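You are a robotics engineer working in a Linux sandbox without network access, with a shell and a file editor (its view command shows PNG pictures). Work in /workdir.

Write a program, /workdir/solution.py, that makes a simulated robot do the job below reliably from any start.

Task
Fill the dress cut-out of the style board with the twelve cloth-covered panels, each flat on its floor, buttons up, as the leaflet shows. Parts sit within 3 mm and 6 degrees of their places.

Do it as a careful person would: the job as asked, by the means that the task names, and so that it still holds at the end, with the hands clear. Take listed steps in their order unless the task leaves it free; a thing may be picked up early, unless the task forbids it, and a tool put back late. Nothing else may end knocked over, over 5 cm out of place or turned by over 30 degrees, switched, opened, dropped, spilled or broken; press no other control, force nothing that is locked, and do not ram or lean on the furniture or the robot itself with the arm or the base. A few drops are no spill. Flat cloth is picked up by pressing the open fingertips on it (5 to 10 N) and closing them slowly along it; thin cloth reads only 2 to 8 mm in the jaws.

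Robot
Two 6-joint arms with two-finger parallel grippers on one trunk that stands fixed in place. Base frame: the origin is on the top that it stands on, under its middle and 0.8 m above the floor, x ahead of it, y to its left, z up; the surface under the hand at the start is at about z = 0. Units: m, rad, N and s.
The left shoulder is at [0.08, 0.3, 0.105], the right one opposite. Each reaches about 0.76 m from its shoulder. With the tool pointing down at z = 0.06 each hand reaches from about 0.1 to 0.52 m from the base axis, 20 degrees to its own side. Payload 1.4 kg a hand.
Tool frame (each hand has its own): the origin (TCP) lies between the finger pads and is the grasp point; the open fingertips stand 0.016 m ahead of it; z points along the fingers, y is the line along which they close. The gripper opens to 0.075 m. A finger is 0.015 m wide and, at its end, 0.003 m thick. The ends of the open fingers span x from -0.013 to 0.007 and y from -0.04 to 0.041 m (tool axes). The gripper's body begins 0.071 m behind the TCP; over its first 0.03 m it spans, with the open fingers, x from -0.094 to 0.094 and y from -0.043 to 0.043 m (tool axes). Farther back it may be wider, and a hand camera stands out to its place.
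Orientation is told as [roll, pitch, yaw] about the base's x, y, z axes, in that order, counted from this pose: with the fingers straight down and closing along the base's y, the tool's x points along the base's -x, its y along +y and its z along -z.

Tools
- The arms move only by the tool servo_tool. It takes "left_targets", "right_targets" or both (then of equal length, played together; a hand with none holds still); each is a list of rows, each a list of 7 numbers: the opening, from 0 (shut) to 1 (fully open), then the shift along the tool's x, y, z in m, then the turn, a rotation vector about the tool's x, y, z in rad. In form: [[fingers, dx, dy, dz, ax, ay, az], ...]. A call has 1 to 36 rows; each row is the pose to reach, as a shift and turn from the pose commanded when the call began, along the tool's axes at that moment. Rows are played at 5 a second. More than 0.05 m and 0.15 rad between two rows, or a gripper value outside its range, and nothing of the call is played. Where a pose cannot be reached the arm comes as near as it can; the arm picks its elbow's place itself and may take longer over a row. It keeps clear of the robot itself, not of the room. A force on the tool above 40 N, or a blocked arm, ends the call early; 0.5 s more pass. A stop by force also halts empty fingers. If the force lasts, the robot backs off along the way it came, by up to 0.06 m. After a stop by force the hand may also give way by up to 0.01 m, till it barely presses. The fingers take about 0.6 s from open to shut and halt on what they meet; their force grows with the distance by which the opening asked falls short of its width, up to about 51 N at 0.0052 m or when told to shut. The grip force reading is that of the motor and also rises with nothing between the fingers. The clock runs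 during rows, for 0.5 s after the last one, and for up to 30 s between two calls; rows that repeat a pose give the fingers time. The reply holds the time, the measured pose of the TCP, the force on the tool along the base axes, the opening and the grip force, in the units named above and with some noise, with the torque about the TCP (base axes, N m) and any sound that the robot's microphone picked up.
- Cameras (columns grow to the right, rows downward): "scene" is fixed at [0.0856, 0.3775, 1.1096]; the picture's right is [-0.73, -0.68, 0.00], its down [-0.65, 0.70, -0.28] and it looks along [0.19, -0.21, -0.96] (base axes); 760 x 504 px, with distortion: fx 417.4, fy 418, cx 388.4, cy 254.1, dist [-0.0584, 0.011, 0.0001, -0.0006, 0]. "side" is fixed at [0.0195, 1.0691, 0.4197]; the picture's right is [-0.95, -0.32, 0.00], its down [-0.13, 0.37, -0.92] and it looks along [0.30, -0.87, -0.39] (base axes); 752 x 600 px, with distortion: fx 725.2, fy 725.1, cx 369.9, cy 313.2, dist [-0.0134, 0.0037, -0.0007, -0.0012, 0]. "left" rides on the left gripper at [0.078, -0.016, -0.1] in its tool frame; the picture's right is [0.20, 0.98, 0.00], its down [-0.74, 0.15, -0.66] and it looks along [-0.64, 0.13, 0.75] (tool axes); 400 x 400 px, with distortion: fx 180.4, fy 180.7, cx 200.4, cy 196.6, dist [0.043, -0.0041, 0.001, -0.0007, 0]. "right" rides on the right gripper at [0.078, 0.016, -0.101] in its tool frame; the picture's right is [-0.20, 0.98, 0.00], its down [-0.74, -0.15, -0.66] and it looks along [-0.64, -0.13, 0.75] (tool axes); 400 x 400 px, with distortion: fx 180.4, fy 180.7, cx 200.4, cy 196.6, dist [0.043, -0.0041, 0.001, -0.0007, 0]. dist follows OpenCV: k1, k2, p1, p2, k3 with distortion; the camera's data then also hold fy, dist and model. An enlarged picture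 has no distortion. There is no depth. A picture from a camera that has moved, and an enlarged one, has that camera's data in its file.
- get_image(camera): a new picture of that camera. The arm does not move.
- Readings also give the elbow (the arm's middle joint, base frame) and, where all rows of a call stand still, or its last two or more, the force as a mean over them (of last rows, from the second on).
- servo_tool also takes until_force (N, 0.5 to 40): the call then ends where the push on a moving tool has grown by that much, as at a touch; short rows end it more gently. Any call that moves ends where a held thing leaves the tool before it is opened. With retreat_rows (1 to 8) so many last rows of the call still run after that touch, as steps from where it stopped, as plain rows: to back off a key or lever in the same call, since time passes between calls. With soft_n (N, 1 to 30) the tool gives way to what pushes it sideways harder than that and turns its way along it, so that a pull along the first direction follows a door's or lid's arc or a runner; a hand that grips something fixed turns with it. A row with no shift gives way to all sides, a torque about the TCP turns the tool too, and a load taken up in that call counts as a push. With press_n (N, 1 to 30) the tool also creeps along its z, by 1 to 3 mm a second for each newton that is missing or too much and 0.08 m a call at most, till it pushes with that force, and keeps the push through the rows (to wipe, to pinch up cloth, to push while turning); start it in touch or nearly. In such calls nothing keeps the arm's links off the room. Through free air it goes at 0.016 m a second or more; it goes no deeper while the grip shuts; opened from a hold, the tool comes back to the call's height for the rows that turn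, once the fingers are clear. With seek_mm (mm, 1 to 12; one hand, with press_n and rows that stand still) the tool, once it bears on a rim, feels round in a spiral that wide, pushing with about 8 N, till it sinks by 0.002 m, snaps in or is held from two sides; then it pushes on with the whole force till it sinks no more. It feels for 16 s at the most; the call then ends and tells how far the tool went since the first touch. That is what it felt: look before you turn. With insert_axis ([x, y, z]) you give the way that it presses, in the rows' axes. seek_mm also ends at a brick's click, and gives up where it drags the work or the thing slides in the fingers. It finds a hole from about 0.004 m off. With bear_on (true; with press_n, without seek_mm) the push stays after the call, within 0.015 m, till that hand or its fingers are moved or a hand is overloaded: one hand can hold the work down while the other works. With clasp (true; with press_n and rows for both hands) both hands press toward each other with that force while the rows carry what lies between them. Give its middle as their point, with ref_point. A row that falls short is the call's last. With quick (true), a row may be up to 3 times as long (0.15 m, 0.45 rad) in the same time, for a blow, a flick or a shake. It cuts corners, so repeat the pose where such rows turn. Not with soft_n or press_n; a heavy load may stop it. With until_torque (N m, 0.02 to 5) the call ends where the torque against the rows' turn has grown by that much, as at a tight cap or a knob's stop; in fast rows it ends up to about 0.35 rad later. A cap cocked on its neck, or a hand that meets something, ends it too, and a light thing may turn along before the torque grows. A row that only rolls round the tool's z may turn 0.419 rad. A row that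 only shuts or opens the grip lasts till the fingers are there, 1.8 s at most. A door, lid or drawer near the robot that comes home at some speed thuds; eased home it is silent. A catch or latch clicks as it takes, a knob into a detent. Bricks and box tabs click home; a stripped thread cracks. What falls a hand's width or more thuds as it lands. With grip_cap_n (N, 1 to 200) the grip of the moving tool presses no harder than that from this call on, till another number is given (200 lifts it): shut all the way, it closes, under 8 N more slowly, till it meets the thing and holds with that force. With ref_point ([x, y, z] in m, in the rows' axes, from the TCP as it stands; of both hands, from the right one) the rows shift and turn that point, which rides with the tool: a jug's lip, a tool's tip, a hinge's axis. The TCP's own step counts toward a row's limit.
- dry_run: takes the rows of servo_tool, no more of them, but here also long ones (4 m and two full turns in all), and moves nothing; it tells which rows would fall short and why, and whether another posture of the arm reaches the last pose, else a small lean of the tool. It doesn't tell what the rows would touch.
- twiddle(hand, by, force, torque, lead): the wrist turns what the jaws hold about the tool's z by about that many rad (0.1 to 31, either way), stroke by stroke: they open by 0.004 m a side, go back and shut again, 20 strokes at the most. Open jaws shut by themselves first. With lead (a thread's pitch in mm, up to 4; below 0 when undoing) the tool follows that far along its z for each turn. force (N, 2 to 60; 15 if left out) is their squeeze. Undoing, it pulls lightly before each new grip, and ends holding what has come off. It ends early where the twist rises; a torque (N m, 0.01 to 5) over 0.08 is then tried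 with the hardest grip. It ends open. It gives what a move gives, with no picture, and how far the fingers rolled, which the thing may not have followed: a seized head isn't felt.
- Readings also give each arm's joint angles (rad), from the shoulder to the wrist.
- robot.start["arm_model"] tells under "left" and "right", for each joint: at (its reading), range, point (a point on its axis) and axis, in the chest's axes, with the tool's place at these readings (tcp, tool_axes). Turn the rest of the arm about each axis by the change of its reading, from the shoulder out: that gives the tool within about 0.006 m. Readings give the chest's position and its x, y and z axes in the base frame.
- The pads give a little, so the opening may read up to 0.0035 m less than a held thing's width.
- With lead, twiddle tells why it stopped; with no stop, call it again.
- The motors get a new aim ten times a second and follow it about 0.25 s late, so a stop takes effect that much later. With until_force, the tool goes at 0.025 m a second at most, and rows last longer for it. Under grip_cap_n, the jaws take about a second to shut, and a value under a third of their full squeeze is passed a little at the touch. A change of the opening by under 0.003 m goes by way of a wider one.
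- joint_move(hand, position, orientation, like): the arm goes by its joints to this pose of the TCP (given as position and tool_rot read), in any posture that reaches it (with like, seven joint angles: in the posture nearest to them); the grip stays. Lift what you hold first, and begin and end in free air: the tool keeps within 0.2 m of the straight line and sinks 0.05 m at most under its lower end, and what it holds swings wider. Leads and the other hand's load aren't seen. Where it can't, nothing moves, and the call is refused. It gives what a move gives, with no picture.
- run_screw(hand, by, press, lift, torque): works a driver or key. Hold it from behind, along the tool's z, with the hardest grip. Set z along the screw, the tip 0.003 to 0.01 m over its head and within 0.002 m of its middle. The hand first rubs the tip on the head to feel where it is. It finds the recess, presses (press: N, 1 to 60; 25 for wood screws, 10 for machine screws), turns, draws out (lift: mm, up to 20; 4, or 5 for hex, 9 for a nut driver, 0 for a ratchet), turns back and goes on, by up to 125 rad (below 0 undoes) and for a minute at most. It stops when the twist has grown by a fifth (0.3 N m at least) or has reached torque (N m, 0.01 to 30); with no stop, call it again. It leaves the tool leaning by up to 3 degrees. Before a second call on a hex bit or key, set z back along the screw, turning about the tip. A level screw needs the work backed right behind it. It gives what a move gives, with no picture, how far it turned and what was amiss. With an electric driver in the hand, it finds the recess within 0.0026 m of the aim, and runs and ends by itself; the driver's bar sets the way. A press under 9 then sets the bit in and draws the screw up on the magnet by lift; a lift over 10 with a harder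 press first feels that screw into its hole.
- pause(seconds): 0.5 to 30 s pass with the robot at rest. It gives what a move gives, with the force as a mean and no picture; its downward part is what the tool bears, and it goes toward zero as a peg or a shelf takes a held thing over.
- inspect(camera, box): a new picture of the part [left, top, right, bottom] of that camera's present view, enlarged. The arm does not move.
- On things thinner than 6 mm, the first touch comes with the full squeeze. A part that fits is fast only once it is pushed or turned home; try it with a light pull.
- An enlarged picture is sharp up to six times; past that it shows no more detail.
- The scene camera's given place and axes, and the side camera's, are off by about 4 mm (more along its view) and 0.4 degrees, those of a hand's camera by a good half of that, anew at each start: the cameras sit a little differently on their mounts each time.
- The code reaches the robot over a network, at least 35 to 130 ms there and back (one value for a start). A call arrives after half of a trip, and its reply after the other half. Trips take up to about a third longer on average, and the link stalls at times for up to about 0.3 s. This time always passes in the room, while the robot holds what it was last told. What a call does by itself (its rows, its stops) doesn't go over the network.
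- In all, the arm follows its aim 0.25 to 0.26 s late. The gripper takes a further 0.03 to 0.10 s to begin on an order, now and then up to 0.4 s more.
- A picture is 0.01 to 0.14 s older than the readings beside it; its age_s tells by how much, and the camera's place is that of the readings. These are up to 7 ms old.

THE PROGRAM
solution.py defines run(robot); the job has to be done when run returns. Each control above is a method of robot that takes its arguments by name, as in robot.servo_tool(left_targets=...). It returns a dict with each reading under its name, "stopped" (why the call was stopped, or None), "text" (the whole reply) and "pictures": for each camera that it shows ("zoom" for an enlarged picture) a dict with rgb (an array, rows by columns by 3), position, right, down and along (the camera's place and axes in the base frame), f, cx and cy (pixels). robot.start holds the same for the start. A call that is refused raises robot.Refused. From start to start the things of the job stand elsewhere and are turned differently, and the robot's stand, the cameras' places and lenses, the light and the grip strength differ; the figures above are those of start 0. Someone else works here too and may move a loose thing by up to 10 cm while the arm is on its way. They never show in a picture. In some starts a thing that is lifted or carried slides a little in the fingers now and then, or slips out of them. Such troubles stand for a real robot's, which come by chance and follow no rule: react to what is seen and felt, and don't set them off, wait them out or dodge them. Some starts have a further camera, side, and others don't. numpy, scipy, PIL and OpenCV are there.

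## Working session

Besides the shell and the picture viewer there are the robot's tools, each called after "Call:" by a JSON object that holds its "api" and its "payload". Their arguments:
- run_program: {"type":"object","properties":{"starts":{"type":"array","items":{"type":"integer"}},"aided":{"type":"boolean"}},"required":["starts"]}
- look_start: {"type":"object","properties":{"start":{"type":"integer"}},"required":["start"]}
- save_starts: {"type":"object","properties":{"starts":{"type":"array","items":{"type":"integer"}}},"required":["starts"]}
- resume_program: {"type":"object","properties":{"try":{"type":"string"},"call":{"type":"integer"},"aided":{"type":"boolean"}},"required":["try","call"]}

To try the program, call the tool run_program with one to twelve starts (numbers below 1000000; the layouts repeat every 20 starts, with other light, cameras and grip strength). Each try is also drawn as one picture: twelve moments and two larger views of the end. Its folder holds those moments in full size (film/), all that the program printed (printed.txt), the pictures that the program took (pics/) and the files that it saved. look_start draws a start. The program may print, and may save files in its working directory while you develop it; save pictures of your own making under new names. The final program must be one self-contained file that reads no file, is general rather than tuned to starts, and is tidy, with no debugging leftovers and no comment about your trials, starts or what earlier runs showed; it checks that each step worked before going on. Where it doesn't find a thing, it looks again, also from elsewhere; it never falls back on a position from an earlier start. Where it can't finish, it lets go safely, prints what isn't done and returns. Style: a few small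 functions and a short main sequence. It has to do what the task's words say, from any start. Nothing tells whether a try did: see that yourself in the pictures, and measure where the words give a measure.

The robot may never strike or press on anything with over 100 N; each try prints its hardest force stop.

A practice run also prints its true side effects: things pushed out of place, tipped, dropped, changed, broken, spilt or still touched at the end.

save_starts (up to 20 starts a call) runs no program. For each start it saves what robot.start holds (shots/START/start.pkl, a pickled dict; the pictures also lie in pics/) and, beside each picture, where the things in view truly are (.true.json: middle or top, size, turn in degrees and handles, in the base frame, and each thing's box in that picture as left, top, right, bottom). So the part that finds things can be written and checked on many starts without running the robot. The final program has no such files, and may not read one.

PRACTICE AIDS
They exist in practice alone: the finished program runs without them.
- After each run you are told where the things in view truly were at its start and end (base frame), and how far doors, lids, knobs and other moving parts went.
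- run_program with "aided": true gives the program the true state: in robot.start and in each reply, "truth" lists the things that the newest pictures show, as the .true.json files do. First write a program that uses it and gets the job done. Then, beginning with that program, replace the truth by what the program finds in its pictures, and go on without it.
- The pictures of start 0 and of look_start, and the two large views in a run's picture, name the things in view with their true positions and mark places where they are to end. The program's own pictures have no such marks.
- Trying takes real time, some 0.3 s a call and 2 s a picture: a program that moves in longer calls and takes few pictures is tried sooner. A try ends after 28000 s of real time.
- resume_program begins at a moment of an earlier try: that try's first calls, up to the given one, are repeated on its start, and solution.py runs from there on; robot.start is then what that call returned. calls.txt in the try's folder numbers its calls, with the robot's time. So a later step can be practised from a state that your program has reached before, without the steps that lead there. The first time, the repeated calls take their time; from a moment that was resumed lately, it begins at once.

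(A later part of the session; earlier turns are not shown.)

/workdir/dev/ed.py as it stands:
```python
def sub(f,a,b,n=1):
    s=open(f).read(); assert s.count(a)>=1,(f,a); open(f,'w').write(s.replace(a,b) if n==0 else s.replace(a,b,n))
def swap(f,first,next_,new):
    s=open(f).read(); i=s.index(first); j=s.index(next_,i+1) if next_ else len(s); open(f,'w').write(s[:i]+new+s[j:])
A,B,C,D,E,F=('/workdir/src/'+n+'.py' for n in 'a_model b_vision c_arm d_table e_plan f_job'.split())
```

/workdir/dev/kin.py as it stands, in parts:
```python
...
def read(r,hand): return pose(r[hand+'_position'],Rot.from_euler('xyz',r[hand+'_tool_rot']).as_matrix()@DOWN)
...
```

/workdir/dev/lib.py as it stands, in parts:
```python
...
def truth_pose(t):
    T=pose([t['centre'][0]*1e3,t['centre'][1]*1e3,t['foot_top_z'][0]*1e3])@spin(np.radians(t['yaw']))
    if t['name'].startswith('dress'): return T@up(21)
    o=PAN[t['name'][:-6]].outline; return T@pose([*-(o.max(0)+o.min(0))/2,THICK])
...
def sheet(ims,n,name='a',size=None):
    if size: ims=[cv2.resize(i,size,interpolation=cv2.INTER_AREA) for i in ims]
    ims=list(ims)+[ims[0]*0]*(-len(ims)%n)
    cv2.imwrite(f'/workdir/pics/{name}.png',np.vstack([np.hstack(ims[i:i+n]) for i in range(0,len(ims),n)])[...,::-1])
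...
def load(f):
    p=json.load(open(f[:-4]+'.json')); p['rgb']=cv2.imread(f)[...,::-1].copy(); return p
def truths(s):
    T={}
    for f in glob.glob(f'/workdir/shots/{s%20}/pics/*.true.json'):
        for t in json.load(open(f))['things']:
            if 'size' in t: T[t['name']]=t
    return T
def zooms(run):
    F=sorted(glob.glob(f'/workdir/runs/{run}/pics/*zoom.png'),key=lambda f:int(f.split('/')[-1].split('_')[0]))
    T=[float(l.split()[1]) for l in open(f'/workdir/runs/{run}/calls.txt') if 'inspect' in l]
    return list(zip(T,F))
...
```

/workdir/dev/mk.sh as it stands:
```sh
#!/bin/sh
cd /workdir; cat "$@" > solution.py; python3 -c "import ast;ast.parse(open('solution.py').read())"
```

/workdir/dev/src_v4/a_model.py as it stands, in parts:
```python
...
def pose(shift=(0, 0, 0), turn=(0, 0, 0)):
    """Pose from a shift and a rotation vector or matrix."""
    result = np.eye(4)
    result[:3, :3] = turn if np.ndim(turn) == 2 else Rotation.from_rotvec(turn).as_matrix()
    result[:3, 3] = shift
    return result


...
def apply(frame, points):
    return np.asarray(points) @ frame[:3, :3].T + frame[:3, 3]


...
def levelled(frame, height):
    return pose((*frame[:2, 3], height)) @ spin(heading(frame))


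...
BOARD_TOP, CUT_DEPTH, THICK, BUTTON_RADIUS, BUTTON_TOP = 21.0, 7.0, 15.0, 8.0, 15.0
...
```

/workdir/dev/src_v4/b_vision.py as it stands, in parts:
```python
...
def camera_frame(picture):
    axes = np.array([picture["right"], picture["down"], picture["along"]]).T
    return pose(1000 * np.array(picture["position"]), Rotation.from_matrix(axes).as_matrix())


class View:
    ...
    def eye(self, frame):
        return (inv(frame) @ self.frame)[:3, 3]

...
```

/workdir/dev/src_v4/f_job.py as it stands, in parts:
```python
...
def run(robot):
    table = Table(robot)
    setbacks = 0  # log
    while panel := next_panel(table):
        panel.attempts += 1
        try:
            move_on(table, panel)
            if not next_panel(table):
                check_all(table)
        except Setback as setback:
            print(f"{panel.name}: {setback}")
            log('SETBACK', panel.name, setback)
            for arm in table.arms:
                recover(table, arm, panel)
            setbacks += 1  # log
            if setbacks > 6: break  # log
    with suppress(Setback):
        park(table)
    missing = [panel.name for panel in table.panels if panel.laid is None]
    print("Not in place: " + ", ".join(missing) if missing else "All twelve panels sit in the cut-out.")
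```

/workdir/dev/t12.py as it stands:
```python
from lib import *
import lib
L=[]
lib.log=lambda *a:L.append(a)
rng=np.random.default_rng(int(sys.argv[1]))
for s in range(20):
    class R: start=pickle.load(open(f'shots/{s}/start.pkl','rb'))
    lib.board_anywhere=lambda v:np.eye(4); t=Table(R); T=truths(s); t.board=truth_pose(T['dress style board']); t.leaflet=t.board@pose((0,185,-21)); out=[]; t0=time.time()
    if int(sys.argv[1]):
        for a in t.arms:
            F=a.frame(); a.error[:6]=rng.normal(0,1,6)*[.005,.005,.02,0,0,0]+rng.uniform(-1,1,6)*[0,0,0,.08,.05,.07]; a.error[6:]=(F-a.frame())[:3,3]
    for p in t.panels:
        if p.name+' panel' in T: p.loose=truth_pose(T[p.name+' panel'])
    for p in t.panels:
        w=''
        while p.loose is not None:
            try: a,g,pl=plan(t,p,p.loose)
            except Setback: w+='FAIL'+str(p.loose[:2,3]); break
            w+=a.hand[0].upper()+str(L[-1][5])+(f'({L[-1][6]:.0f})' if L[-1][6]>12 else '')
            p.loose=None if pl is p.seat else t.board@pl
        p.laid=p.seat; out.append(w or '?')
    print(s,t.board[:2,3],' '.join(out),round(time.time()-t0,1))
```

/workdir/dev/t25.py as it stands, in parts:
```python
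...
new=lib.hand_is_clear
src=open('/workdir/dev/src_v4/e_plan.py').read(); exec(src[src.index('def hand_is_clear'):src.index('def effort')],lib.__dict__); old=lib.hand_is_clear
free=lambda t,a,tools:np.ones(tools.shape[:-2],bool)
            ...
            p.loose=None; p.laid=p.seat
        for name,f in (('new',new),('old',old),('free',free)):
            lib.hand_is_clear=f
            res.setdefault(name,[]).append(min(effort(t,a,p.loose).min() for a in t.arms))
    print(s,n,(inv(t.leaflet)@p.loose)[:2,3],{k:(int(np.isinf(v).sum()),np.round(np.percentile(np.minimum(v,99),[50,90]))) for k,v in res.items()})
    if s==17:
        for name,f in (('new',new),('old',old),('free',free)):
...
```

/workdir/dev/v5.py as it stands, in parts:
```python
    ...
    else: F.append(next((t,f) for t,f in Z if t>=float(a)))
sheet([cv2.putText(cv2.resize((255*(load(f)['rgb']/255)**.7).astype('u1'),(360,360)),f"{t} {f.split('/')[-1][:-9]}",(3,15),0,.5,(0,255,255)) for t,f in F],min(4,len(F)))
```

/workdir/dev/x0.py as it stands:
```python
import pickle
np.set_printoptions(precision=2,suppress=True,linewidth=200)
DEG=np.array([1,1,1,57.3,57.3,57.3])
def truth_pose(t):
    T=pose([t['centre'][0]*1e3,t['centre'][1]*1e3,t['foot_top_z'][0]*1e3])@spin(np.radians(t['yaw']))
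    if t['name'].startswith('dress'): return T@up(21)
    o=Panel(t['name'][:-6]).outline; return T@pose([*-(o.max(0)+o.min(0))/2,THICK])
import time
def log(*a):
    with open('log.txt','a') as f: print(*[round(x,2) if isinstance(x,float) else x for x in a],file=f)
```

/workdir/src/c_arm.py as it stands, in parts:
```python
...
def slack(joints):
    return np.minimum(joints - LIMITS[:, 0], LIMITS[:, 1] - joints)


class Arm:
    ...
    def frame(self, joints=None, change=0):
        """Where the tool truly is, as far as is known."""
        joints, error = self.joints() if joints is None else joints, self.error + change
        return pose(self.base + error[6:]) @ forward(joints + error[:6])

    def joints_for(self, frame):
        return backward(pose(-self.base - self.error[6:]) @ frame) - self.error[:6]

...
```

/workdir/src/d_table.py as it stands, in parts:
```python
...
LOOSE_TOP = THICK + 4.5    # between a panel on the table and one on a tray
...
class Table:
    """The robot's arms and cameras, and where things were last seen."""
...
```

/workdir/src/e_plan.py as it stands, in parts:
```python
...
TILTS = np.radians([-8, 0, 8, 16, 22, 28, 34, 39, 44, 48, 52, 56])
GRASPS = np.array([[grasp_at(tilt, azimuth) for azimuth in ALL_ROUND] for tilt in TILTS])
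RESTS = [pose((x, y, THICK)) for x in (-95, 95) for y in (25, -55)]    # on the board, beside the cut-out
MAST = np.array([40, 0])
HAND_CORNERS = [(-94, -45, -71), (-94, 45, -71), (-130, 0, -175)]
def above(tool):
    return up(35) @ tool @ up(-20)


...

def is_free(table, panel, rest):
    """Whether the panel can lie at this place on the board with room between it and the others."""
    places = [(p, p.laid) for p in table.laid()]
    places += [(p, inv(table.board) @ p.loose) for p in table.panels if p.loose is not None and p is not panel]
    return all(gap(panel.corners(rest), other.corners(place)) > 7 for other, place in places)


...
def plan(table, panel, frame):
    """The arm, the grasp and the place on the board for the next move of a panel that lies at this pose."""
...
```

View /workdir/pics/a.png

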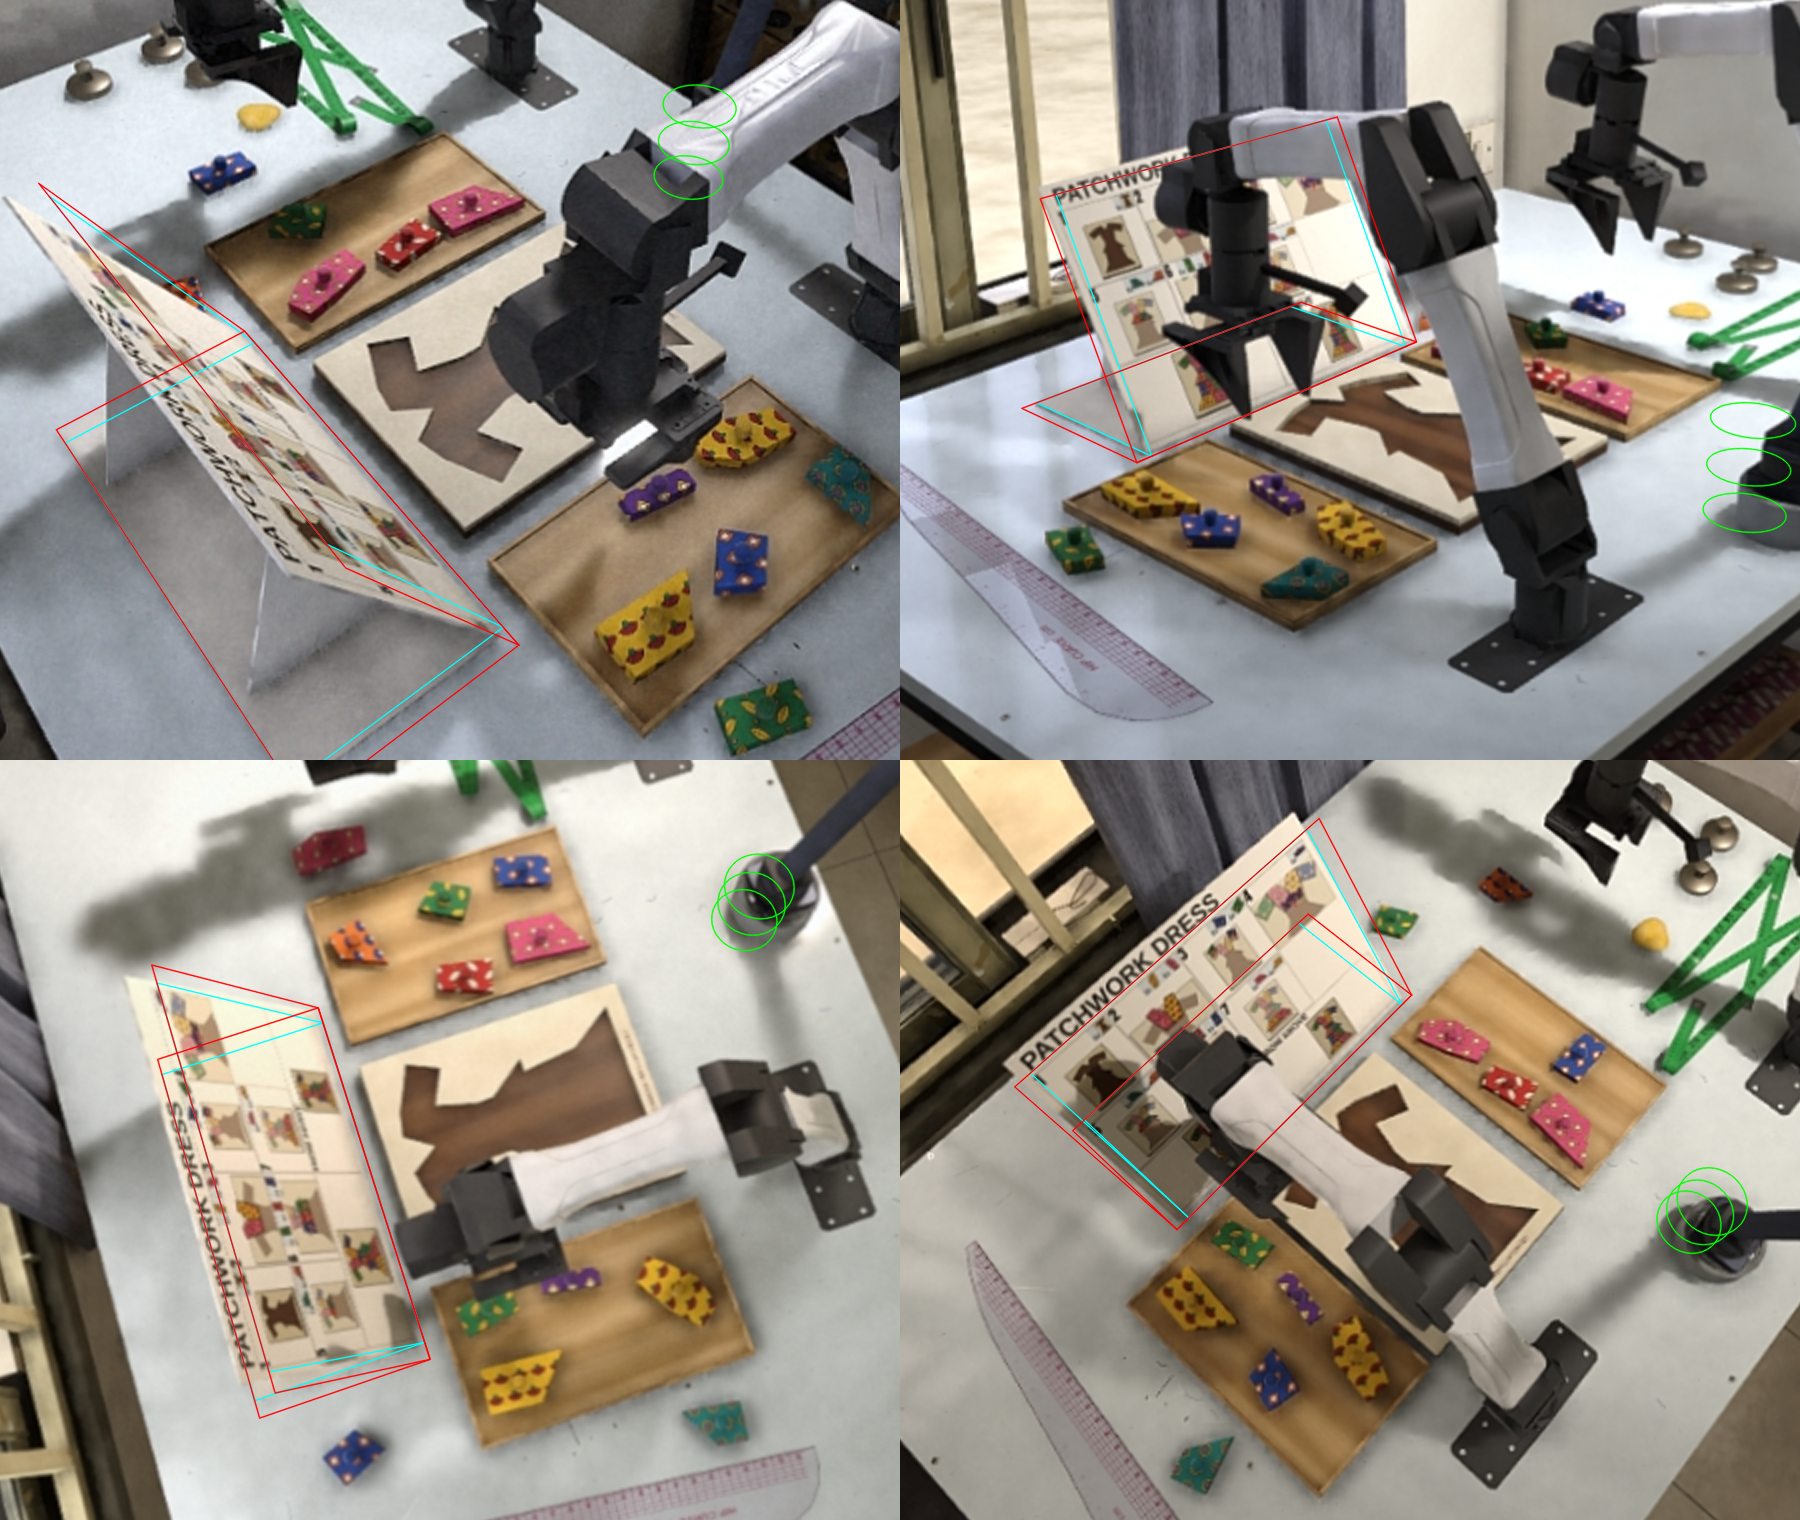

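```bash
cd /workdir/dev; python3 - <<'E'
from ed import *
swap(E,"def hand_is_clear","def is_free",'''def obstacles(table):
    """Upright cylinders round what stands on the table: middle, radius and top."""
    found = [(foot, 55, np.inf) for foot in (MAST, *(arm.base[:2] for arm in table.arms))]
    found += [(table.board[:2, 3], 200, BOARD_TOP + THICK - CUT_DEPTH + BUTTON_TOP), (MAST, np.inf, TRAY_RIM)]
    for place in (panel.loose for panel in table.panels if panel.loose is not None):
        found += [(place[:2, 3], 55, place[2, 3]), (place[:2, 3], BUTTON_RADIUS, place[2, 3] + BUTTON_TOP)]
    return found


def hand_room(table, arm, tools):
    """How far hand and camera keep off the obstacles and the leaflet."""
    rooms = []
    for corner, size in [(1.12 * arm.mount[:3, 3], 18)] + [(corner, 0) for corner in HAND_CORNERS]:
        points = tools @ (*corner, 1)
        x, y, z, _ = np.moveaxis(points @ inv(table.leaflet).T, -1, 0)
        rooms.append(np.maximum(abs(x) - 215, 0.5 * z - 0.87 * y) - size)
        rooms += [np.maximum(norm(points[..., :2] - middle, axis=-1) - radius, points[..., 2] - top) - size
                  for middle, radius, top in obstacles(table)]
    return np.min(rooms, 0)


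def effort(table, arm, frame):
    """How awkward each grasp of a panel at this pose is; infinite where it can't be made."""
    cost = 4 * TILTS[:, None] ** 2
    for tools in (frame @ GRASPS, above(frame @ GRASPS)):
        joints, room = arm.joints_for(tools), hand_room(table, arm, tools)
        play = slack(joints)
        strain = (3 * np.exp(-abs(play) / 0.1) + 400 * np.maximum(0.04 - play, 0)).sum(-1)
        fine = (room > 0) & (play.min(-1) > -0.12) & (joints[..., 0] * np.sign(arm.base[1]) > -1.2)
        cost = np.where(fine, cost + strain + 15 * np.exp(-abs(room) / 8), np.inf)
    return cost + joints[..., 4] ** 2 + 0.1 * joints[..., 5] ** 2


''')
sub(E,"MAST = np.array([40, 0])","MAST, TRAY_RIM = np.array([20, 0]), 13")
E
cd ..; python3 - <<'E'
s=open('dev/t25.py').read()
s=s[:s.index("    if s==17")]
s=s.replace(s[s.index("new=lib"):s.index("for s,n")],"")
s=s.replace(s[s.index("        for name,f in"):s.index("    print(s,n")],"""        c,a=min(((effort(t,a,p.loose),a) for a in t.arms),key=lambda e:e[0].min()); i=np.unravel_index(c.argmin(),c.shape)
        for name,v in (('cost',c.min()),('room',hand_room(t,a,p.loose@GRASPS[i])),('tilt',TILTS[i[0]]*57.3),('n',np.sum(c<12))): res.setdefault(name,[]).append(v)
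""").replace("[50,90]","[0,50,100]")
open('dev/t25.py','w').write(s)
E
python3 dev/t25.py;  for i in 0 2 4; do python3 dev/t12.py $i > /tmp/p$i & python3 dev/t12.py $((i+1)) > /tmp/p$((i+1)); wait; done; cat /tmp/p0; grep "FAIL\|(" /tmp/p?
```

```text
2 purple waistband [-307.  107.] {'cost': (0, array([3., 6., 7.])), 'room': (0, array([13., 13., 25.])), 'tilt': (0, array([39., 44., 44.])), 'n': (0, array([ 2.,  6., 15.]))}
8 purple waistband [-301.   81.] {'cost': (0, array([2., 3., 5.])), 'room': (0, array([25., 25., 31.])), 'tilt': (0, array([34., 39., 39.])), 'n': (0, array([12., 17., 26.]))}
9 purple waistband [-343.  101.] {'cost': (0, array([ 7., 15., 16.])), 'room': (0, array([ 2.,  3., 13.])), 'tilt': (0, array([44., 48., 52.])), 'n': (0, array([0., 0., 3.]))}
11 blue sleeve [-305.99   96.24] {'cost': (0, array([3., 6., 8.])), 'room': (0, array([13., 13., 25.])), 'tilt': (0, array([39., 44., 44.])), 'n': (0, array([ 2.,  6., 11.]))}
17 blue sleeve [-300.99  115.59] {'cost': (0, array([ 5.,  7., 15.])), 'room': (0, array([ 3., 14., 14.])), 'tilt': (0, array([44., 44., 48.])), 'n': (0, array([0., 2., 5.]))}
10 orange peplum [318.98  65.13] {'cost': (0, array([2., 3., 4.])), 'room': (0, array([25., 25., 37.])), 'tilt': (0, array([39., 44., 44.])), 'n': (0, array([10., 17., 24.]))}
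12 green sleeve [292.71  97.56] {'cost': (0, array([2., 3., 3.])), 'room': (0, array([28., 29., 37.])), 'tilt': (0, array([39., 39., 39.])), 'n': (0, array([19., 27., 34.]))}
0 [332. 210.] L16 L8 R16L8 L8 L8 R16L0 L8 L8 L8 L8 L8 L0 4.2
1 [332. 160.] L22 L8 L22 L8 L8 R16L0 L8 L16 L8 R22 L8 L8 4.7
2 [382. 110.] R16L16 L16 R8L16 L22 L39L8 R8L8 L0 R22 L8 R16 L8 R8 5.0
3 [332. 210.] L16 L0 R16L8 L16 L8 R34L8 L8 L8 L0 L16 L8 L0 3.2
4 [332. 110.] L28 L8 R8L8 L16 L8 R8L8 L8 R22 L8 L16 L8 R8 3.4
5 [332. 210.] L16 L8 R16L0 L16 L8 R16L8 L0 L8 L8 L8 L8 L0 5.7
6 [382. 160.] L28 L16 R16L8 L16 L8 R16L8 L8 L16 L8 L16 L8 L8 4.8
7 [382. 210.] L22 L8 L22 L22L16 L0 R28L8 L0 L8 L8 R22L8 L16 L8 3.4
8 [382. 110.] R16L16 L16 R8L16 L22 L39L8 R16L8 L0 R22 L0 R16 L8 R8 3.9
9 [382. 210.] R22L8 L8 L16 L16 L48(22)L8 R22L8 L0 L8 L8 L22 L16 L8 3.4
10 [382. 260.] L16 L8 R28L8 L16 L8 R39L8 L22 L8 L8 L0 L28L0 L0 3.2
11 [382. 160.] R22L8 L16 L28 L44(14)L16 L8 R16L8 L0 L16 L8 L16 L16 L8 3.2
12 [332. 210.] L16 L8 R39L8 L8 L8 R16L0 L8 L8 L8 L8 L8 L0 3.0
13 [326. 212.] L16 L0 L16 L8 L8 R16L0 L0 L8 L8 L8 L0 L0 2.7
14 [382. 210.] L-8 L-8 L22 L16 L8 R22L8 L8 L8 L8 R22L0 L16 L8 2.8
15 [332. 210.] L16 L16 L16 L8 L8 R16L0 L0 L8 L8 R16L0 L8 L0 2.8
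16 [332. 210.] R16L8 L8 L8 L0 L8 R16L8 L0 L-8 L8 L8 L8 L0 2.9
17 [382. 160.] R16L8 L16 L28 L44(14)L16 L8 R16L8 L8 L16 L8 L16 L16 L8 3.2
18 [332.  60.] R28 L16 R8L8 L16 L0 R16 L0 R16 L8 R8 L8 R8 2.7
19 [382. 110.] R16L16 L16 R16L16 L22 L8 R28 L8 R16L8 L8 R16 L8 R8 3.1
/tmp/p0:9 [382. 210.] R22L8 L8 L16 L16 L48(22)L8 R22L8 L0 L8 L8 L22 L16 L8 3.4
/tmp/p0:11 [382. 160.] R22L8 L16 L28 L44(14)L16 L8 R16L8 L0 L16 L8 L16 L16 L8 3.2
/tmp/p0:17 [382. 160.] R16L8 L16 L28 L44(14)L16 L8 R16L8 L8 L16 L8 L16 L16 L8 3.2
/tmp/p1:2 [382. 110.] R22L16 L16 R16L16 L22 L48(22)L8 R16L8 L8 L22 L16 L22 L16 R16 4.1
/tmp/p1:9 [382. 210.] R22L16 L16 L22 L16 L52(16)L8 R22L8 L0 L16 L16 L22 L16 L8 3.4
/tmp/p1:17 [382. 160.] R16L16 L16 L28 L48(13)L16 L8 R16L8 L8 L16 L8 L16 L16 L8 3.3
/tmp/p2:9 [382. 210.] R22L8 L8 L16 L16 L48(14)L8 R22L8 L0 L8 L8 L22 L16 L8 3.2
/tmp/p2:11 [382. 160.] R16L8 L8 L28 L44(15)L16 L8 R16L8 L0 L16 L8 L16 L8 L8 3.2
/tmp/p2:17 [382. 160.] R16L8 L8 L22 L44(15)L16 L8 R16L8 L8 L16 L8 L16 L8 L8 3.2
/tmp/p3:9 [382. 210.] R28L16 L16 L22 L16 FAIL[668. 553.] R28L8 L0 L8 L16 L22 L16 L8 3.0
/tmp/p4:2 [382. 110.] R16L16 L16 R16L16 L22 L44(18)L8 R28 L8 R22 L16 R16 L16 R8 3.1
/tmp/p4:8 [382. 110.] R22L16 L22 R16L16 L28 L44(13)L16 R16L16 L8 R28 L16L8 R22 L16 R16 3.5
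/tmp/p4:9 [382. 210.] R22L16 L16 L22 L16 L52(15)L8 R22L8 L0 L16 L16 L28 L16 L8 3.1
/tmp/p4:11 [382. 160.] R16L8 L8 L22 L39(21)L16 L8 R16L8 L0 L16 L8 L16 L8 L8 3.1
/tmp/p5:2 [382. 110.] R16L16 L16 R16L16 L22 L44(24)L8 R16L8 L8 L22 L16 L22 L16 R16 3.4
/tmp/p5:9 [382. 210.] R28L16 L16 L16 L16 FAIL[668. 553.] R28L8 L0 L16 L16 L22 L22 L8 3.0
/tmp/p5:11 [382. 160.] R22L16 L16 L28 L44(15)L22 L8 R22L8 L8 L16 L16 L16 L16 L8 3.1
/tmp/p5:17 [382. 160.] R16L8 L16 L28 L44(13)L16 L8 R16L8 L8 L16 L8 L16 L16 L8 3.1
```

```bash
cd /workdir; sed -i 's/fine = (room > 0) &/fine = (room > -7) \&/; s/15 \* np.exp(-abs(room) \/ 8)/15 * np.exp(-room \/ 8)/' src/e_plan.py; grep -n "room" src/e_plan.py | tail -3; cat > dev/t25.py <<'E'
from lib import *
import lib
L=[]
lib.log=lambda *a:L.append(a)
lib.board_anywhere=lambda v:np.eye(4)
for s,n in ((9,'purple waistband'),(2,'purple waistband'),(17,'blue sleeve'),(11,'blue sleeve'))[int(sys.argv[1])::2]:
    class R: start=pickle.load(open(f'/workdir/shots/{s}/start.pkl','rb'))
    rng=np.random.default_rng(1); out=[]
    for k in range(40):
        t=Table(R); T=truths(s); t.board=truth_pose(T['dress style board']); t.leaflet=t.board@pose((0,185,-21))
        for a in t.arms:
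            a.error=np.zeros(9); a.mount=a.mount@pose(rng.normal(0,2.5,3))
            F=a.frame(); a.error[:6]=rng.normal(0,1,6)*[.005,.005,.02,0,0,0]+rng.uniform(-1,1,6)*[0,0,0,.08,.05,.07]; a.error[6:]=(F-a.frame())[:3,3]
        for p in t.panels:
            if p.name+' panel' in T: p.loose=levelled(truth_pose(T[p.name+' panel'])@pose(rng.normal(0,4,3)),LOOSE_TOP)
        for p in t.panels:
            if p.name==n: break
            p.loose=None; p.laid=p.seat
        try:
            a,g,pl=plan(t,p,p.loose)
            out.append(f"{L[-1][5]}:{hand_room(t,a,p.loose@g):.0f},{hand_room(t,a,t.board@pl@g):.0f},{slack(a.joints_for(p.loose@g)).min():.2f},{slack(a.joints_for(t.board@pl@g)).min():.2f}")
        except Setback: out.append('FAIL')
    print(s,n,' '.join(out))
E
python3 dev/t25.py 0 & python3 dev/t25.py 1; wait; grep -h "^error" runs/01[67]*/log.txt runs/02*/log.txt | awk 'NR%3==0' | tr -d '[]' | python3 -c "
import sys,numpy as np
a=np.array([l.split()[1:] for l in sys.stdin],float); print(a.std(0).round(2),abs(a).max(0))"
```

```text
49:        fine = (room > -7) & (play.min(-1) > -0.12) & (joints[..., 0] * np.sign(arm.base[1]) > -1.2)
50:        cost = np.where(fine, cost + strain + 15 * np.exp(-room / 8), np.inf)
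55:    """Whether the panel can lie at this place on the board with room between it and the others."""
2 purple waistband 44:22,35,0.35,0.51 44:22,38,0.35,0.52 39:35,34,0.25,0.59 44:20,34,0.27,0.53 39:36,31,0.39,0.58 39:36,34,0.36,0.59 39:38,37,0.19,0.61 39:35,33,0.27,0.60 44:24,33,0.28,0.53 44:20,31,0.23,0.58 44:22,35,0.38,0.49 44:20,35,0.16,0.52 44:19,36,0.43,0.53 44:19,32,0.45,0.48 44:16,36,0.33,0.58 44:25,40,0.27,0.50 44:20,34,0.35,0.54 39:36,34,0.36,0.58 44:20,34,0.39,0.54 39:32,33,0.26,0.59 44:20,34,0.38,0.55 39:30,36,0.18,0.61 39:32,34,0.23,0.55 44:21,36,0.42,0.49 44:22,36,0.22,0.50 39:37,32,0.21,0.58 44:25,35,0.44,0.48 39:38,32,0.21,0.59 44:27,35,0.45,0.53 39:28,34,0.20,0.61 44:22,35,0.43,0.50 39:39,31,0.33,0.74 39:35,34,0.34,0.59 44:16,34,0.40,0.47 44:24,38,0.36,0.55 44:21,35,0.40,0.50 44:18,34,0.35,0.56 39:33,35,0.37,0.59 44:20,33,0.33,0.56 44:21,32,0.31,0.55
11 blue sleeve 44:21,36,0.30,0.55 44:22,39,0.29,0.56 39:35,27,0.33,0.48 44:20,36,0.16,0.55 39:36,28,0.30,0.48 39:36,31,0.37,0.55 44:25,40,0.42,0.59 39:28,27,0.33,0.48 44:24,36,0.18,0.57 44:20,31,0.12,0.54 44:22,37,0.32,0.59 44:20,36,0.22,0.57 39:31,32,0.18,0.55 44:19,36,0.33,0.52 44:15,32,0.30,0.54 44:18,41,0.41,0.54 44:20,33,0.35,0.59 39:30,28,0.35,0.47 39:32,31,0.21,0.57 39:33,33,0.38,0.60 44:19,32,0.43,0.52 39:25,35,0.20,0.57 39:32,36,0.22,0.60 44:21,37,0.42,0.52 44:21,38,0.32,0.57 39:35,29,0.35,0.47 44:25,37,0.38,0.54 39:28,30,0.35,0.47 39:34,31,0.20,0.67 39:30,32,0.19,0.58 44:22,36,0.42,0.50 39:36,31,0.29,0.48 39:32,33,0.19,0.57 39:29,33,0.15,0.61 44:24,35,0.47,0.55 44:21,37,0.31,0.56 44:18,33,0.37,0.51 39:32,32,0.42,0.54 44:20,32,0.39,0.55 44:21,31,0.32,0.59
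9 purple waistband 48:12,28,0.08,0.48 52:3,24,0.11,0.36 44:21,32,0.25,0.54 52:2,23,0.07,0.65 44:24,30,0.13,0.54 44:24,33,0.16,0.55 44:25,35,0.13,0.57 44:23,32,0.16,0.55 52:9,26,0.11,0.61 52:6,22,0.20,0.43 44:23,29,0.17,0.51 48:10,28,0.10,0.49 48:9,27,0.28,0.44 48:9,27,0.28,0.45 52:3,19,0.12,0.36 48:14,31,0.13,0.46 48:11,27,0.31,0.79 44:24,32,0.35,0.52 48:10,25,0.27,0.45 44:24,31,0.20,0.54 48:10,26,0.25,0.45 48:8,25,0.31,0.44 44:19,30,0.17,0.49 48:11,27,0.18,0.45 48:12,28,0.17,0.46 44:25,31,0.25,0.54 48:15,30,0.30,0.44 44:26,31,0.28,0.54 48:17,33,0.17,0.52 48:8,25,0.26,0.44 48:12,29,0.05,0.45 44:27,32,0.14,0.54 44:23,32,0.09,0.56 44:16,33,0.20,0.57 48:14,30,0.32,0.45 48:11,27,0.19,0.47 48:9,25,0.17,0.46 44:20,34,0.21,0.54 48:10,24,0.11,0.46 48:12,28,0.18,0.55
17 blue sleeve 48:12,35,0.29,0.48 48:13,36,0.18,0.49 44:24,32,0.39,0.47 48:11,34,0.27,0.50 44:25,34,0.40,0.55 44:24,33,0.39,0.48 44:26,35,0.24,0.51 39:36,33,0.20,0.61 48:15,35,0.17,0.51 48:11,33,0.29,0.56 44:23,35,0.24,0.52 48:11,34,0.29,0.49 44:20,36,0.24,0.57 48:10,33,0.35,0.46 48:7,30,0.26,0.48 44:26,40,0.17,0.51 48:11,31,0.36,0.46 39:34,29,0.28,0.70 44:21,34,0.21,0.58 44:24,36,0.38,0.54 44:20,34,0.12,0.58 44:19,34,0.23,0.51 44:20,36,0.29,0.50 44:22,36,0.23,0.50 48:12,35,0.29,0.46 44:26,35,0.36,0.55 44:26,35,0.25,0.50 44:26,36,0.43,0.54 44:28,35,0.35,0.57 44:19,37,0.26,0.57 44:23,35,0.33,0.51 44:27,33,0.34,0.49 44:23,32,0.31,0.50 44:17,34,0.24,0.51 44:25,34,0.27,0.51 44:22,35,0.14,0.53 44:19,34,0.15,0.58 44:21,34,0.39,0.47 48:11,31,0.30,0.46 48:12,34,0.33,0.56
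[ 0.1   0.24  0.27  2.2   1.26  2.01 10.54  7.28  2.51] [ 0.32  0.71  0.61  5.16  2.69  5.96 28.19 19.11  6.62]
```

```bash
cd /workdir; cat > dev/x7.py <<'E'
import random
class Clumsy:
    def __init__(s,r): s.r=r; s.last=r.start; s.rng=random.Random(int(r.start['pictures']['scene']['f']*10)); s.n=0
    def __getattr__(s,k): return getattr(s.r,k)
    def servo_tool(s,**kw):
        key=next(iter(kw)); rows=kw[key]; h=key[:-8]
        if len(kw)==1 and len(rows)>8 and rows[0][0]==0 and .008<s.last[h+'_grip_width']<.022 and s.n<7 and s.rng.random()<len(rows)/170:
            k=s.rng.randrange(2,len(rows)-3); s.n+=1
            s.r.servo_tool(**{key:rows[:k]+[[.3]+r[1:] for r in rows[k:k+3]]})
            s.last=dict(s.r.servo_tool(**{key:[[0]*7]})); s.last['stopped']='INJECTED drop at %s'%s.last[h+'_position']
        else: s.last=s.r.servo_tool(**kw)
        return s.last
_run=run
def run(robot): _run(Clumsy(robot))
E
sed -i 's/if setbacks > 6: break/if setbacks > 25: break/' src/f_job.py; dev/mk.sh src/*.py dev/x0.py dev/x7.py
```

```text
(no output)
```

Call:
{"api": "run_program", "payload": {"starts": [2,9,5,18], "aided": true}}

```text
start 2: the program ran to its end; ended at 3248 s after 2548 calls; force stops 0; side effects: none; picture: runs/024_start2/film.png
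truly, at the start (base frame, m): dress style board middle [0.382, 0.11, 0.011], turned -90.0 degrees; pink bodice panel middle [0.476, -0.092, 0.024], turned -84.0 degrees; yellow bodice panel middle [0.29, 0.31, 0.024], turned -98.0 degrees; green sleeve panel middle [0.379, -0.175, 0.024], turned -55.0 degrees; blue sleeve panel middle [0.333, 0.484, 0.015], turned -124.0 degrees; purple waistband panel middle [0.674, 0.417, 0.015], turned 37.0 degrees; orange peplum panel middle [0.44, -0.31, 0.015], turned 137.0 degrees; teal peplum panel middle [0.276, 0.396, 0.024], turned -165.0 degrees; blue gore panel middle [0.28, -0.182, 0.024], turned -100.0 degrees; red gore panel middle [0.375, -0.09, 0.024], turned -78.0 degrees; green gore panel middle [0.489, 0.306, 0.024], turned -85.0 degrees; yellow flounce panel middle [0.474, 0.398, 0.024], turned -5.0 degrees; pink flounce panel middle [0.278, -0.094, 0.024], turned 174.0 degrees; first panel board middle [0.382, 0.357, 0.007], turned -90.0 degrees; yellow tailor chalk middle [0.376, -0.412, 0.004], turned -70.0 degrees; second panel board middle [0.382, -0.137, 0.007], turned -90.0 degrees
truly, at the end (base frame, m): dress style board middle [0.382, 0.11, 0.011], turned -90.0 degrees; pink bodice panel middle [0.474, 0.136, 0.029], turned -90.0 degrees; yellow bodice panel middle [0.473, 0.084, 0.029], turned -90.0 degrees; green sleeve panel middle [0.386, -0.118, 0.024], turned -78.0 degrees; blue sleeve panel middle [0.484, 0.034, 0.029], turned -90.0 degrees; purple waistband panel middle [0.555, 0.376, 0.025], turned 56.0 degrees; orange peplum panel middle [0.383, 0.144, 0.029], turned -90.0 degrees; teal peplum panel middle [0.383, 0.076, 0.029], turned -90.0 degrees; blue gore panel middle [0.328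, 0.148, 0.029], turned -90.0 degrees; red gore panel middle [0.328, 0.11, 0.029], turned -90.0 degrees; green gore panel middle [0.329, 0.071, 0.029], turned -90.0 degrees; yellow flounce panel middle [0.268, 0.159, 0.029], turned -90.0 degrees; pink flounce panel middle [0.269, 0.063, 0.029], turned -90.0 degrees; yellow tailor chalk middle [0.376, -0.412, 0.004], turned -70.0 degrees; green tape measure middle [0.256, -0.46, 0.002], its own corners [[0.217, -0.397, 0.0], [0.271, -0.368, 0.0], [0.253, -0.373, 0.0], [0.199, -0.403, 0.0]], 97% lying open; pattern weight middle [0.38, -0.53, 0.02], turned -90.0 degrees
green sleeve: the right arm stopped: INJECTED drop at [0.3614, -0.0932, 0.1015]
green sleeve: it can't be found
green sleeve: it can't be found
green sleeve: it can't be found
green sleeve: it isn't where it was
green sleeve: it can't be found
green sleeve: it can't be found
green sleeve: it can't be found
blue sleeve: the left arm stopped: INJECTED drop at [0.4877, 0.0723, 0.1034]
purple waistband: the left arm stopped: INJECTED drop at [0.5124, 0.3714, 0.099]
purple waistband: it can't be found
purple waistband: it can't be found
purple waistband: it can't be found
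purple waistband: it can't be found
purple waistband: it can't be found
purple waistband: it can't be found
purple waistband: it can't be found
pink flounce: the left arm stopped: INJECTED drop at [0.2648, 0.0618, 0.0614]
Not in place: green sleeve, purple waistband

start 9: the program ran to its end; ended at 2870 s after 1877 calls; force stops 0; side effects: none; picture: runs/024_start9/film.png
truly, at the start (base frame, m): dress style board middle [0.382, 0.21, 0.011], turned -90.0 degrees; pink bodice panel middle [0.558, -0.219, 0.015], turned -61.0 degrees; yellow bodice panel middle [0.333, 0.599, 0.015], turned -57.0 degrees; green sleeve panel middle [0.381, -0.07, 0.024], turned -110.0 degrees; blue sleeve panel middle [0.383, 0.497, 0.024], turned -115.0 degrees; purple waistband panel middle [0.668, 0.553, 0.015], turned -79.0 degrees; orange peplum panel middle [0.424, -0.186, 0.015], turned -82.0 degrees; teal peplum panel middle [0.264, 0.417, 0.024], turned 146.0 degrees; blue gore panel middle [0.27, -0.081, 0.024], turned -100.0 degrees; red gore panel middle [0.474, 0.016, 0.024], turned 136.0 degrees; green gore panel middle [0.489, 0.406, 0.024], turned -85.0 degrees; yellow flounce panel middle [0.474, 0.498, 0.024], turned -5.0 degrees; pink flounce panel middle [0.269, 0.007, 0.024], turned 174.0 degrees; yellow tailor chalk middle [0.376, -0.312, 0.004], turned -70.0 degrees; pattern weight middle [0.38, -0.43, 0.02], turned -90.0 degrees; first panel board middle [0.382, 0.457, 0.007], turned -90.0 degrees
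truly, at the end (base frame, m): dress style board middle [0.382, 0.21, 0.011], turned -90.0 degrees; pink bodice panel middle [0.473, 0.235, 0.029], turned -90.0 degrees; yellow bodice panel middle [0.411, 0.526, 0.035], turned -78.0 degrees; green sleeve panel middle [0.484, 0.285, 0.029], turned -90.0 degrees; blue sleeve panel middle [0.383, 0.497, 0.024], turned -115.0 degrees; purple waistband panel middle [0.417, 0.21, 0.029], turned -90.0 degrees; orange peplum panel middle [0.383, 0.242, 0.029], turned -90.0 degrees; teal peplum panel middle [0.383, 0.176, 0.029], turned -90.0 degrees; blue gore panel middle [0.327, 0.248, 0.029], turned -90.0 degrees; red gore panel middle [0.327, 0.21, 0.029], turned -90.0 degrees; green gore panel middle [0.327, 0.171, 0.029], turned -90.0 degrees; yellow flounce panel middle [0.269, 0.257, 0.029], turned -90.0 degrees; pink flounce panel middle [0.268, 0.162, 0.029], turned -90.0 degrees; green tape measure middle [0.256, -0.36, 0.002], its own corners [[0.217, -0.297, 0.0], [0.271, -0.268, 0.0], [0.253, -0.273, 0.0], [0.199, -0.303, 0.0]], 97% lying open; pattern weight middle [0.38, -0.43, 0.02], turned -90.0 degrees; yellow tailor chalk middle [0.376, -0.312, 0.004], turned -70.0 degrees
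pink bodice: the right arm stopped: INJECTED drop at [0.5486, -0.2268, 0.0882]
pink bodice: it doesn't show between the fingers
pink bodice: it isn't where it was
pink bodice: the left arm stopped: INJECTED drop at [0.4735, 0.2333, 0.0681]
yellow bodice: the left arm stopped: INJECTED drop at [0.3249, 0.6041, 0.0905]
yellow bodice: the left arm stopped: INJECTED drop at [0.4384, 0.46, 0.0962]
yellow bodice: it can't be found
yellow bodice: it can't be found
yellow bodice: it can't be found
yellow bodice: it can't be found
yellow bodice: it can't be found
yellow bodice: it can't be found
blue sleeve: it isn't where it was
blue sleeve: it isn't where it was
blue sleeve: it isn't where it was
blue sleeve: it isn't where it was
blue sleeve: it isn't where it was
blue sleeve: it isn't where it was
blue sleeve: it isn't where it was
blue sleeve: it isn't where it was
orange peplum: the right arm stopped: INJECTED drop at [0.3721, 0.0306, 0.1097]
orange peplum: the left arm stopped: INJECTED drop at [0.3805, 0.2306, 0.1035]
orange peplum: it isn't where it was
orange peplum: it isn't where it was
red gore: the left arm stopped: INJECTED drop at [0.2777, 0.201, 0.0604]
Not in place: yellow bodice, blue sleeve

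start 5: the program ran to its end; ended at 2210 s after 1523 calls; force stops 0; side effects: none; picture: runs/024_start5/film.png
truly, at the start (base frame, m): dress style board middle [0.332, 0.21, 0.011], turned -90.0 degrees; pink bodice panel middle [0.426, 0.008, 0.024], turned -84.0 degrees; yellow bodice panel middle [0.24, 0.41, 0.024], turned -98.0 degrees; green sleeve panel middle [0.404, -0.075, 0.024], turned 6.0 degrees; blue sleeve panel middle [0.417, 0.591, 0.015], turned -95.0 degrees; purple waistband panel middle [0.327, 0.59, 0.015], turned -60.0 degrees; orange peplum panel middle [0.372, -0.208, 0.015], turned 173.0 degrees; teal peplum panel middle [0.203, 0.59, 0.015], turned 159.0 degrees; blue gore panel middle [0.23, -0.082, 0.024], turned -100.0 degrees; red gore panel middle [0.325, 0.01, 0.024], turned -78.0 degrees; green gore panel middle [0.439, 0.406, 0.024], turned -85.0 degrees; yellow flounce panel middle [0.424, 0.498, 0.024], turned -5.0 degrees; pink flounce panel middle [0.228, 0.006, 0.024], turned 174.0 degrees; yellow tailor chalk middle [0.326, -0.312, 0.004], turned -70.0 degrees; first panel board middle [0.332, 0.457, 0.007], turned -90.0 degrees; pattern weight middle [0.33, -0.43, 0.02], turned -90.0 degrees
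truly, at the end (base frame, m): dress style board middle [0.332, 0.21, 0.011], turned -90.0 degrees; pink bodice panel middle [0.424, 0.236, 0.029], turned -90.0 degrees; yellow bodice panel middle [0.424, 0.185, 0.029], turned -90.0 degrees; green sleeve panel middle [0.433, 0.286, 0.029], turned -90.0 degrees; blue sleeve panel middle [0.434, 0.135, 0.029], turned -90.0 degrees; purple waistband panel middle [0.367, 0.211, 0.029], turned -90.0 degrees; orange peplum panel middle [0.365, -0.004, 0.024], turned -155.0 degrees; teal peplum panel middle [0.333, 0.177, 0.029], turned -90.0 degrees; blue gore panel middle [0.278, 0.248, 0.029], turned -90.0 degrees; red gore panel middle [0.277, 0.21, 0.029], turned -90.0 degrees; green gore panel middle [0.277, 0.171, 0.029], turned -90.0 degrees; yellow flounce panel middle [0.218, 0.257, 0.029], turned -90.0 degrees; pink flounce panel middle [0.218, 0.162, 0.029], turned -90.0 degrees; pattern weight middle [0.33, -0.43, 0.02], turned -90.0 degrees; yellow tailor chalk middle [0.326, -0.312, 0.004], turned -70.0 degrees; pattern weight middle [0.35, -0.515, 0.02], turned -90.0 degrees
pink bodice: the left arm stopped: INJECTED drop at [0.4166, 0.0053, 0.102]
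yellow bodice: the left arm stopped: INJECTED drop at [0.4221, 0.1866, 0.0601]
green sleeve: the right arm stopped: INJECTED drop at [0.2764, 0.1037, 0.0746]
purple waistband: the left arm stopped: INJECTED drop at [0.373, 0.232, 0.1039]
orange peplum: the right arm stopped: INJECTED drop at [0.3341, 0.0239, 0.1066]
orange peplum: it can't be found
orange peplum: it can't be found
orange peplum: it can't be found
orange peplum: it can't be found
orange peplum: it can't be found
orange peplum: it can't be found
orange peplum: it can't be found
teal peplum: the left arm stopped: INJECTED drop at [0.3242, 0.3765, 0.0966]
yellow flounce: the left arm stopped: INJECTED drop at [0.2234, 0.2529, 0.1043]
yellow flounce: it isn't where it was
Not in place: orange peplum

start 18: the program ran to its end; ended at 1179 s after 474 calls; force stops 0; side effects: none; picture: runs/024_start18/film.png
truly, at the start (base frame, m): dress style board middle [0.332, 0.06, 0.011], turned -90.0 degrees; pink bodice panel middle [0.426, -0.142, 0.024], turned -84.0 degrees; yellow bodice panel middle [0.24, 0.26, 0.024], turned -98.0 degrees; green sleeve panel middle [0.333, -0.244, 0.024], turned 33.0 degrees; blue sleeve panel middle [0.333, 0.347, 0.024], turned -115.0 degrees; purple waistband panel middle [0.141, 0.234, 0.015], turned 59.0 degrees; orange peplum panel middle [0.48, -0.3, 0.015], turned -41.0 degrees; teal peplum panel middle [0.216, 0.448, 0.015], turned 146.0 degrees; blue gore panel middle [0.208, -0.243, 0.024], turned -176.0 degrees; red gore panel middle [0.325, -0.14, 0.024], turned -78.0 degrees; green gore panel middle [0.44, 0.256, 0.024], turned -85.0 degrees; yellow flounce panel middle [0.424, 0.348, 0.024], turned -5.0 degrees; pink flounce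 panel middle [0.228, -0.144, 0.024], turned 174.0 degrees; first panel board middle [0.332, 0.307, 0.007], turned -90.0 degrees; second panel board middle [0.332, -0.187, 0.007], turned -90.0 degrees; yellow tailor chalk middle [0.326, -0.462, 0.004], turned -70.0 degrees
truly, at the end (base frame, m): dress style board middle [0.332, 0.06, 0.011], turned -90.0 degrees; pink bodice panel middle [0.424, 0.087, 0.029], turned -90.0 degrees; yellow bodice panel middle [0.423, 0.035, 0.029], turned -91.0 degrees; green sleeve panel middle [0.433, 0.136, 0.029], turned -90.0 degrees; blue sleeve panel middle [0.433, -0.016, 0.029], turned -90.0 degrees; purple waistband panel middle [0.367, 0.061, 0.029], turned -91.0 degrees; orange peplum panel middle [0.334, 0.094, 0.029], turned -90.0 degrees; teal peplum panel middle [0.334, 0.027, 0.029], turned -90.0 degrees; blue gore panel middle [0.276, 0.098, 0.029], turned -90.0 degrees; red gore panel middle [0.277, 0.058, 0.029], turned -90.0 degrees; green gore panel middle [0.277, 0.021, 0.029], turned -90.0 degrees; yellow flounce panel middle [0.217, 0.109, 0.029], turned -90.0 degrees; pink flounce panel middle [0.218, 0.012, 0.029], turned -90.0 degrees; yellow tailor chalk middle [0.326, -0.462, 0.004], turned -70.0 degrees; green tape measure middle [0.206, -0.51, 0.002], its own corners [[0.167, -0.447, 0.0], [0.221, -0.418, 0.0], [0.203, -0.423, 0.0], [0.149, -0.453, 0.0]], 97% lying open; pattern weight middle [0.33, -0.58, 0.02], turned -90.0 degrees
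pink bodice: the right arm stopped: INJECTED drop at [0.419, -0.1514, 0.0992]
pink bodice: the right arm stopped: INJECTED drop at [0.4264, 0.0296, 0.1111]
yellow bodice: the left arm stopped: INJECTED drop at [0.3685, 0.1574, 0.1001]
yellow bodice: the left arm stopped: INJECTED drop at [0.4146, 0.0462, 0.1002]
yellow bodice: the left arm stopped: INJECTED drop at [0.4238, 0.0385, 0.0614]
green sleeve: the left arm stopped: INJECTED drop at [0.4297, 0.1404, 0.0518]
teal peplum: the left arm stopped: INJECTED drop at [0.3244, 0.0357, 0.0574]
All twelve panels sit in the cut-out.
```

```bash
cd /workdir; cat > dev/v8.py <<'E'
from lib import *
# run x y z tmin : best-resolution crops of a place from scene / hand pictures
ims=[]
for a in sys.argv[1:]:
    run,x,y,z,t0=a.split(','); P=np.array([x,y,z],float); C=[]
    for t,f in zooms(run):
        if t<float(t0): continue
        p=json.load(open(f[:-4]+'.json')); F=camera_frame(p); q=apply(inv(F),P)
        if q[2]<20: continue
        u=q[:2]/q[2]*p['f']+(p['cx'],p['cy']); scene=F[2,3]>400; W=(760,505) if scene else (400,400)
        if np.all(u>40) and np.all(u<np.array(W)-(40,40 if scene else 150)): C.append((scene,p['f']/q[2],t,f,u))
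    for sc,n in ((True,1),(False,2)):
        D=sorted([c for c in C if c[0]==sc],key=lambda c:-c[1]); K=[]
        for c in D:
            if len(K)<n and all(abs(c[1]-k[1])>.05 for k in K): K.append(c)
        for _,s,t,f,u in K:
            im=(255*(load(f)['rgb']/255)**.7).astype('u1'); Z=300/(160*s)
            ims.append(cv2.putText(cv2.warpAffine(im,np.array([[Z,0,150-Z*u[0]],[0,Z,150-Z*u[1]]]),(300,300),flags=cv2.INTER_CUBIC),f"{t} {f.split('/')[-1][:-9]}",(3,15),0,.5,(0,255,255)))
        ims+=[np.zeros((300,300,3),'u1')]*(n-len(K))
sheet(ims,6)
E
python3 dev/v8.py 024_start2,386,-118,24,330 024_start2,555,376,25,2000 024_start9,411,526,35,500 024_start5,365,-4,24,900
```

```text
(no output)
```

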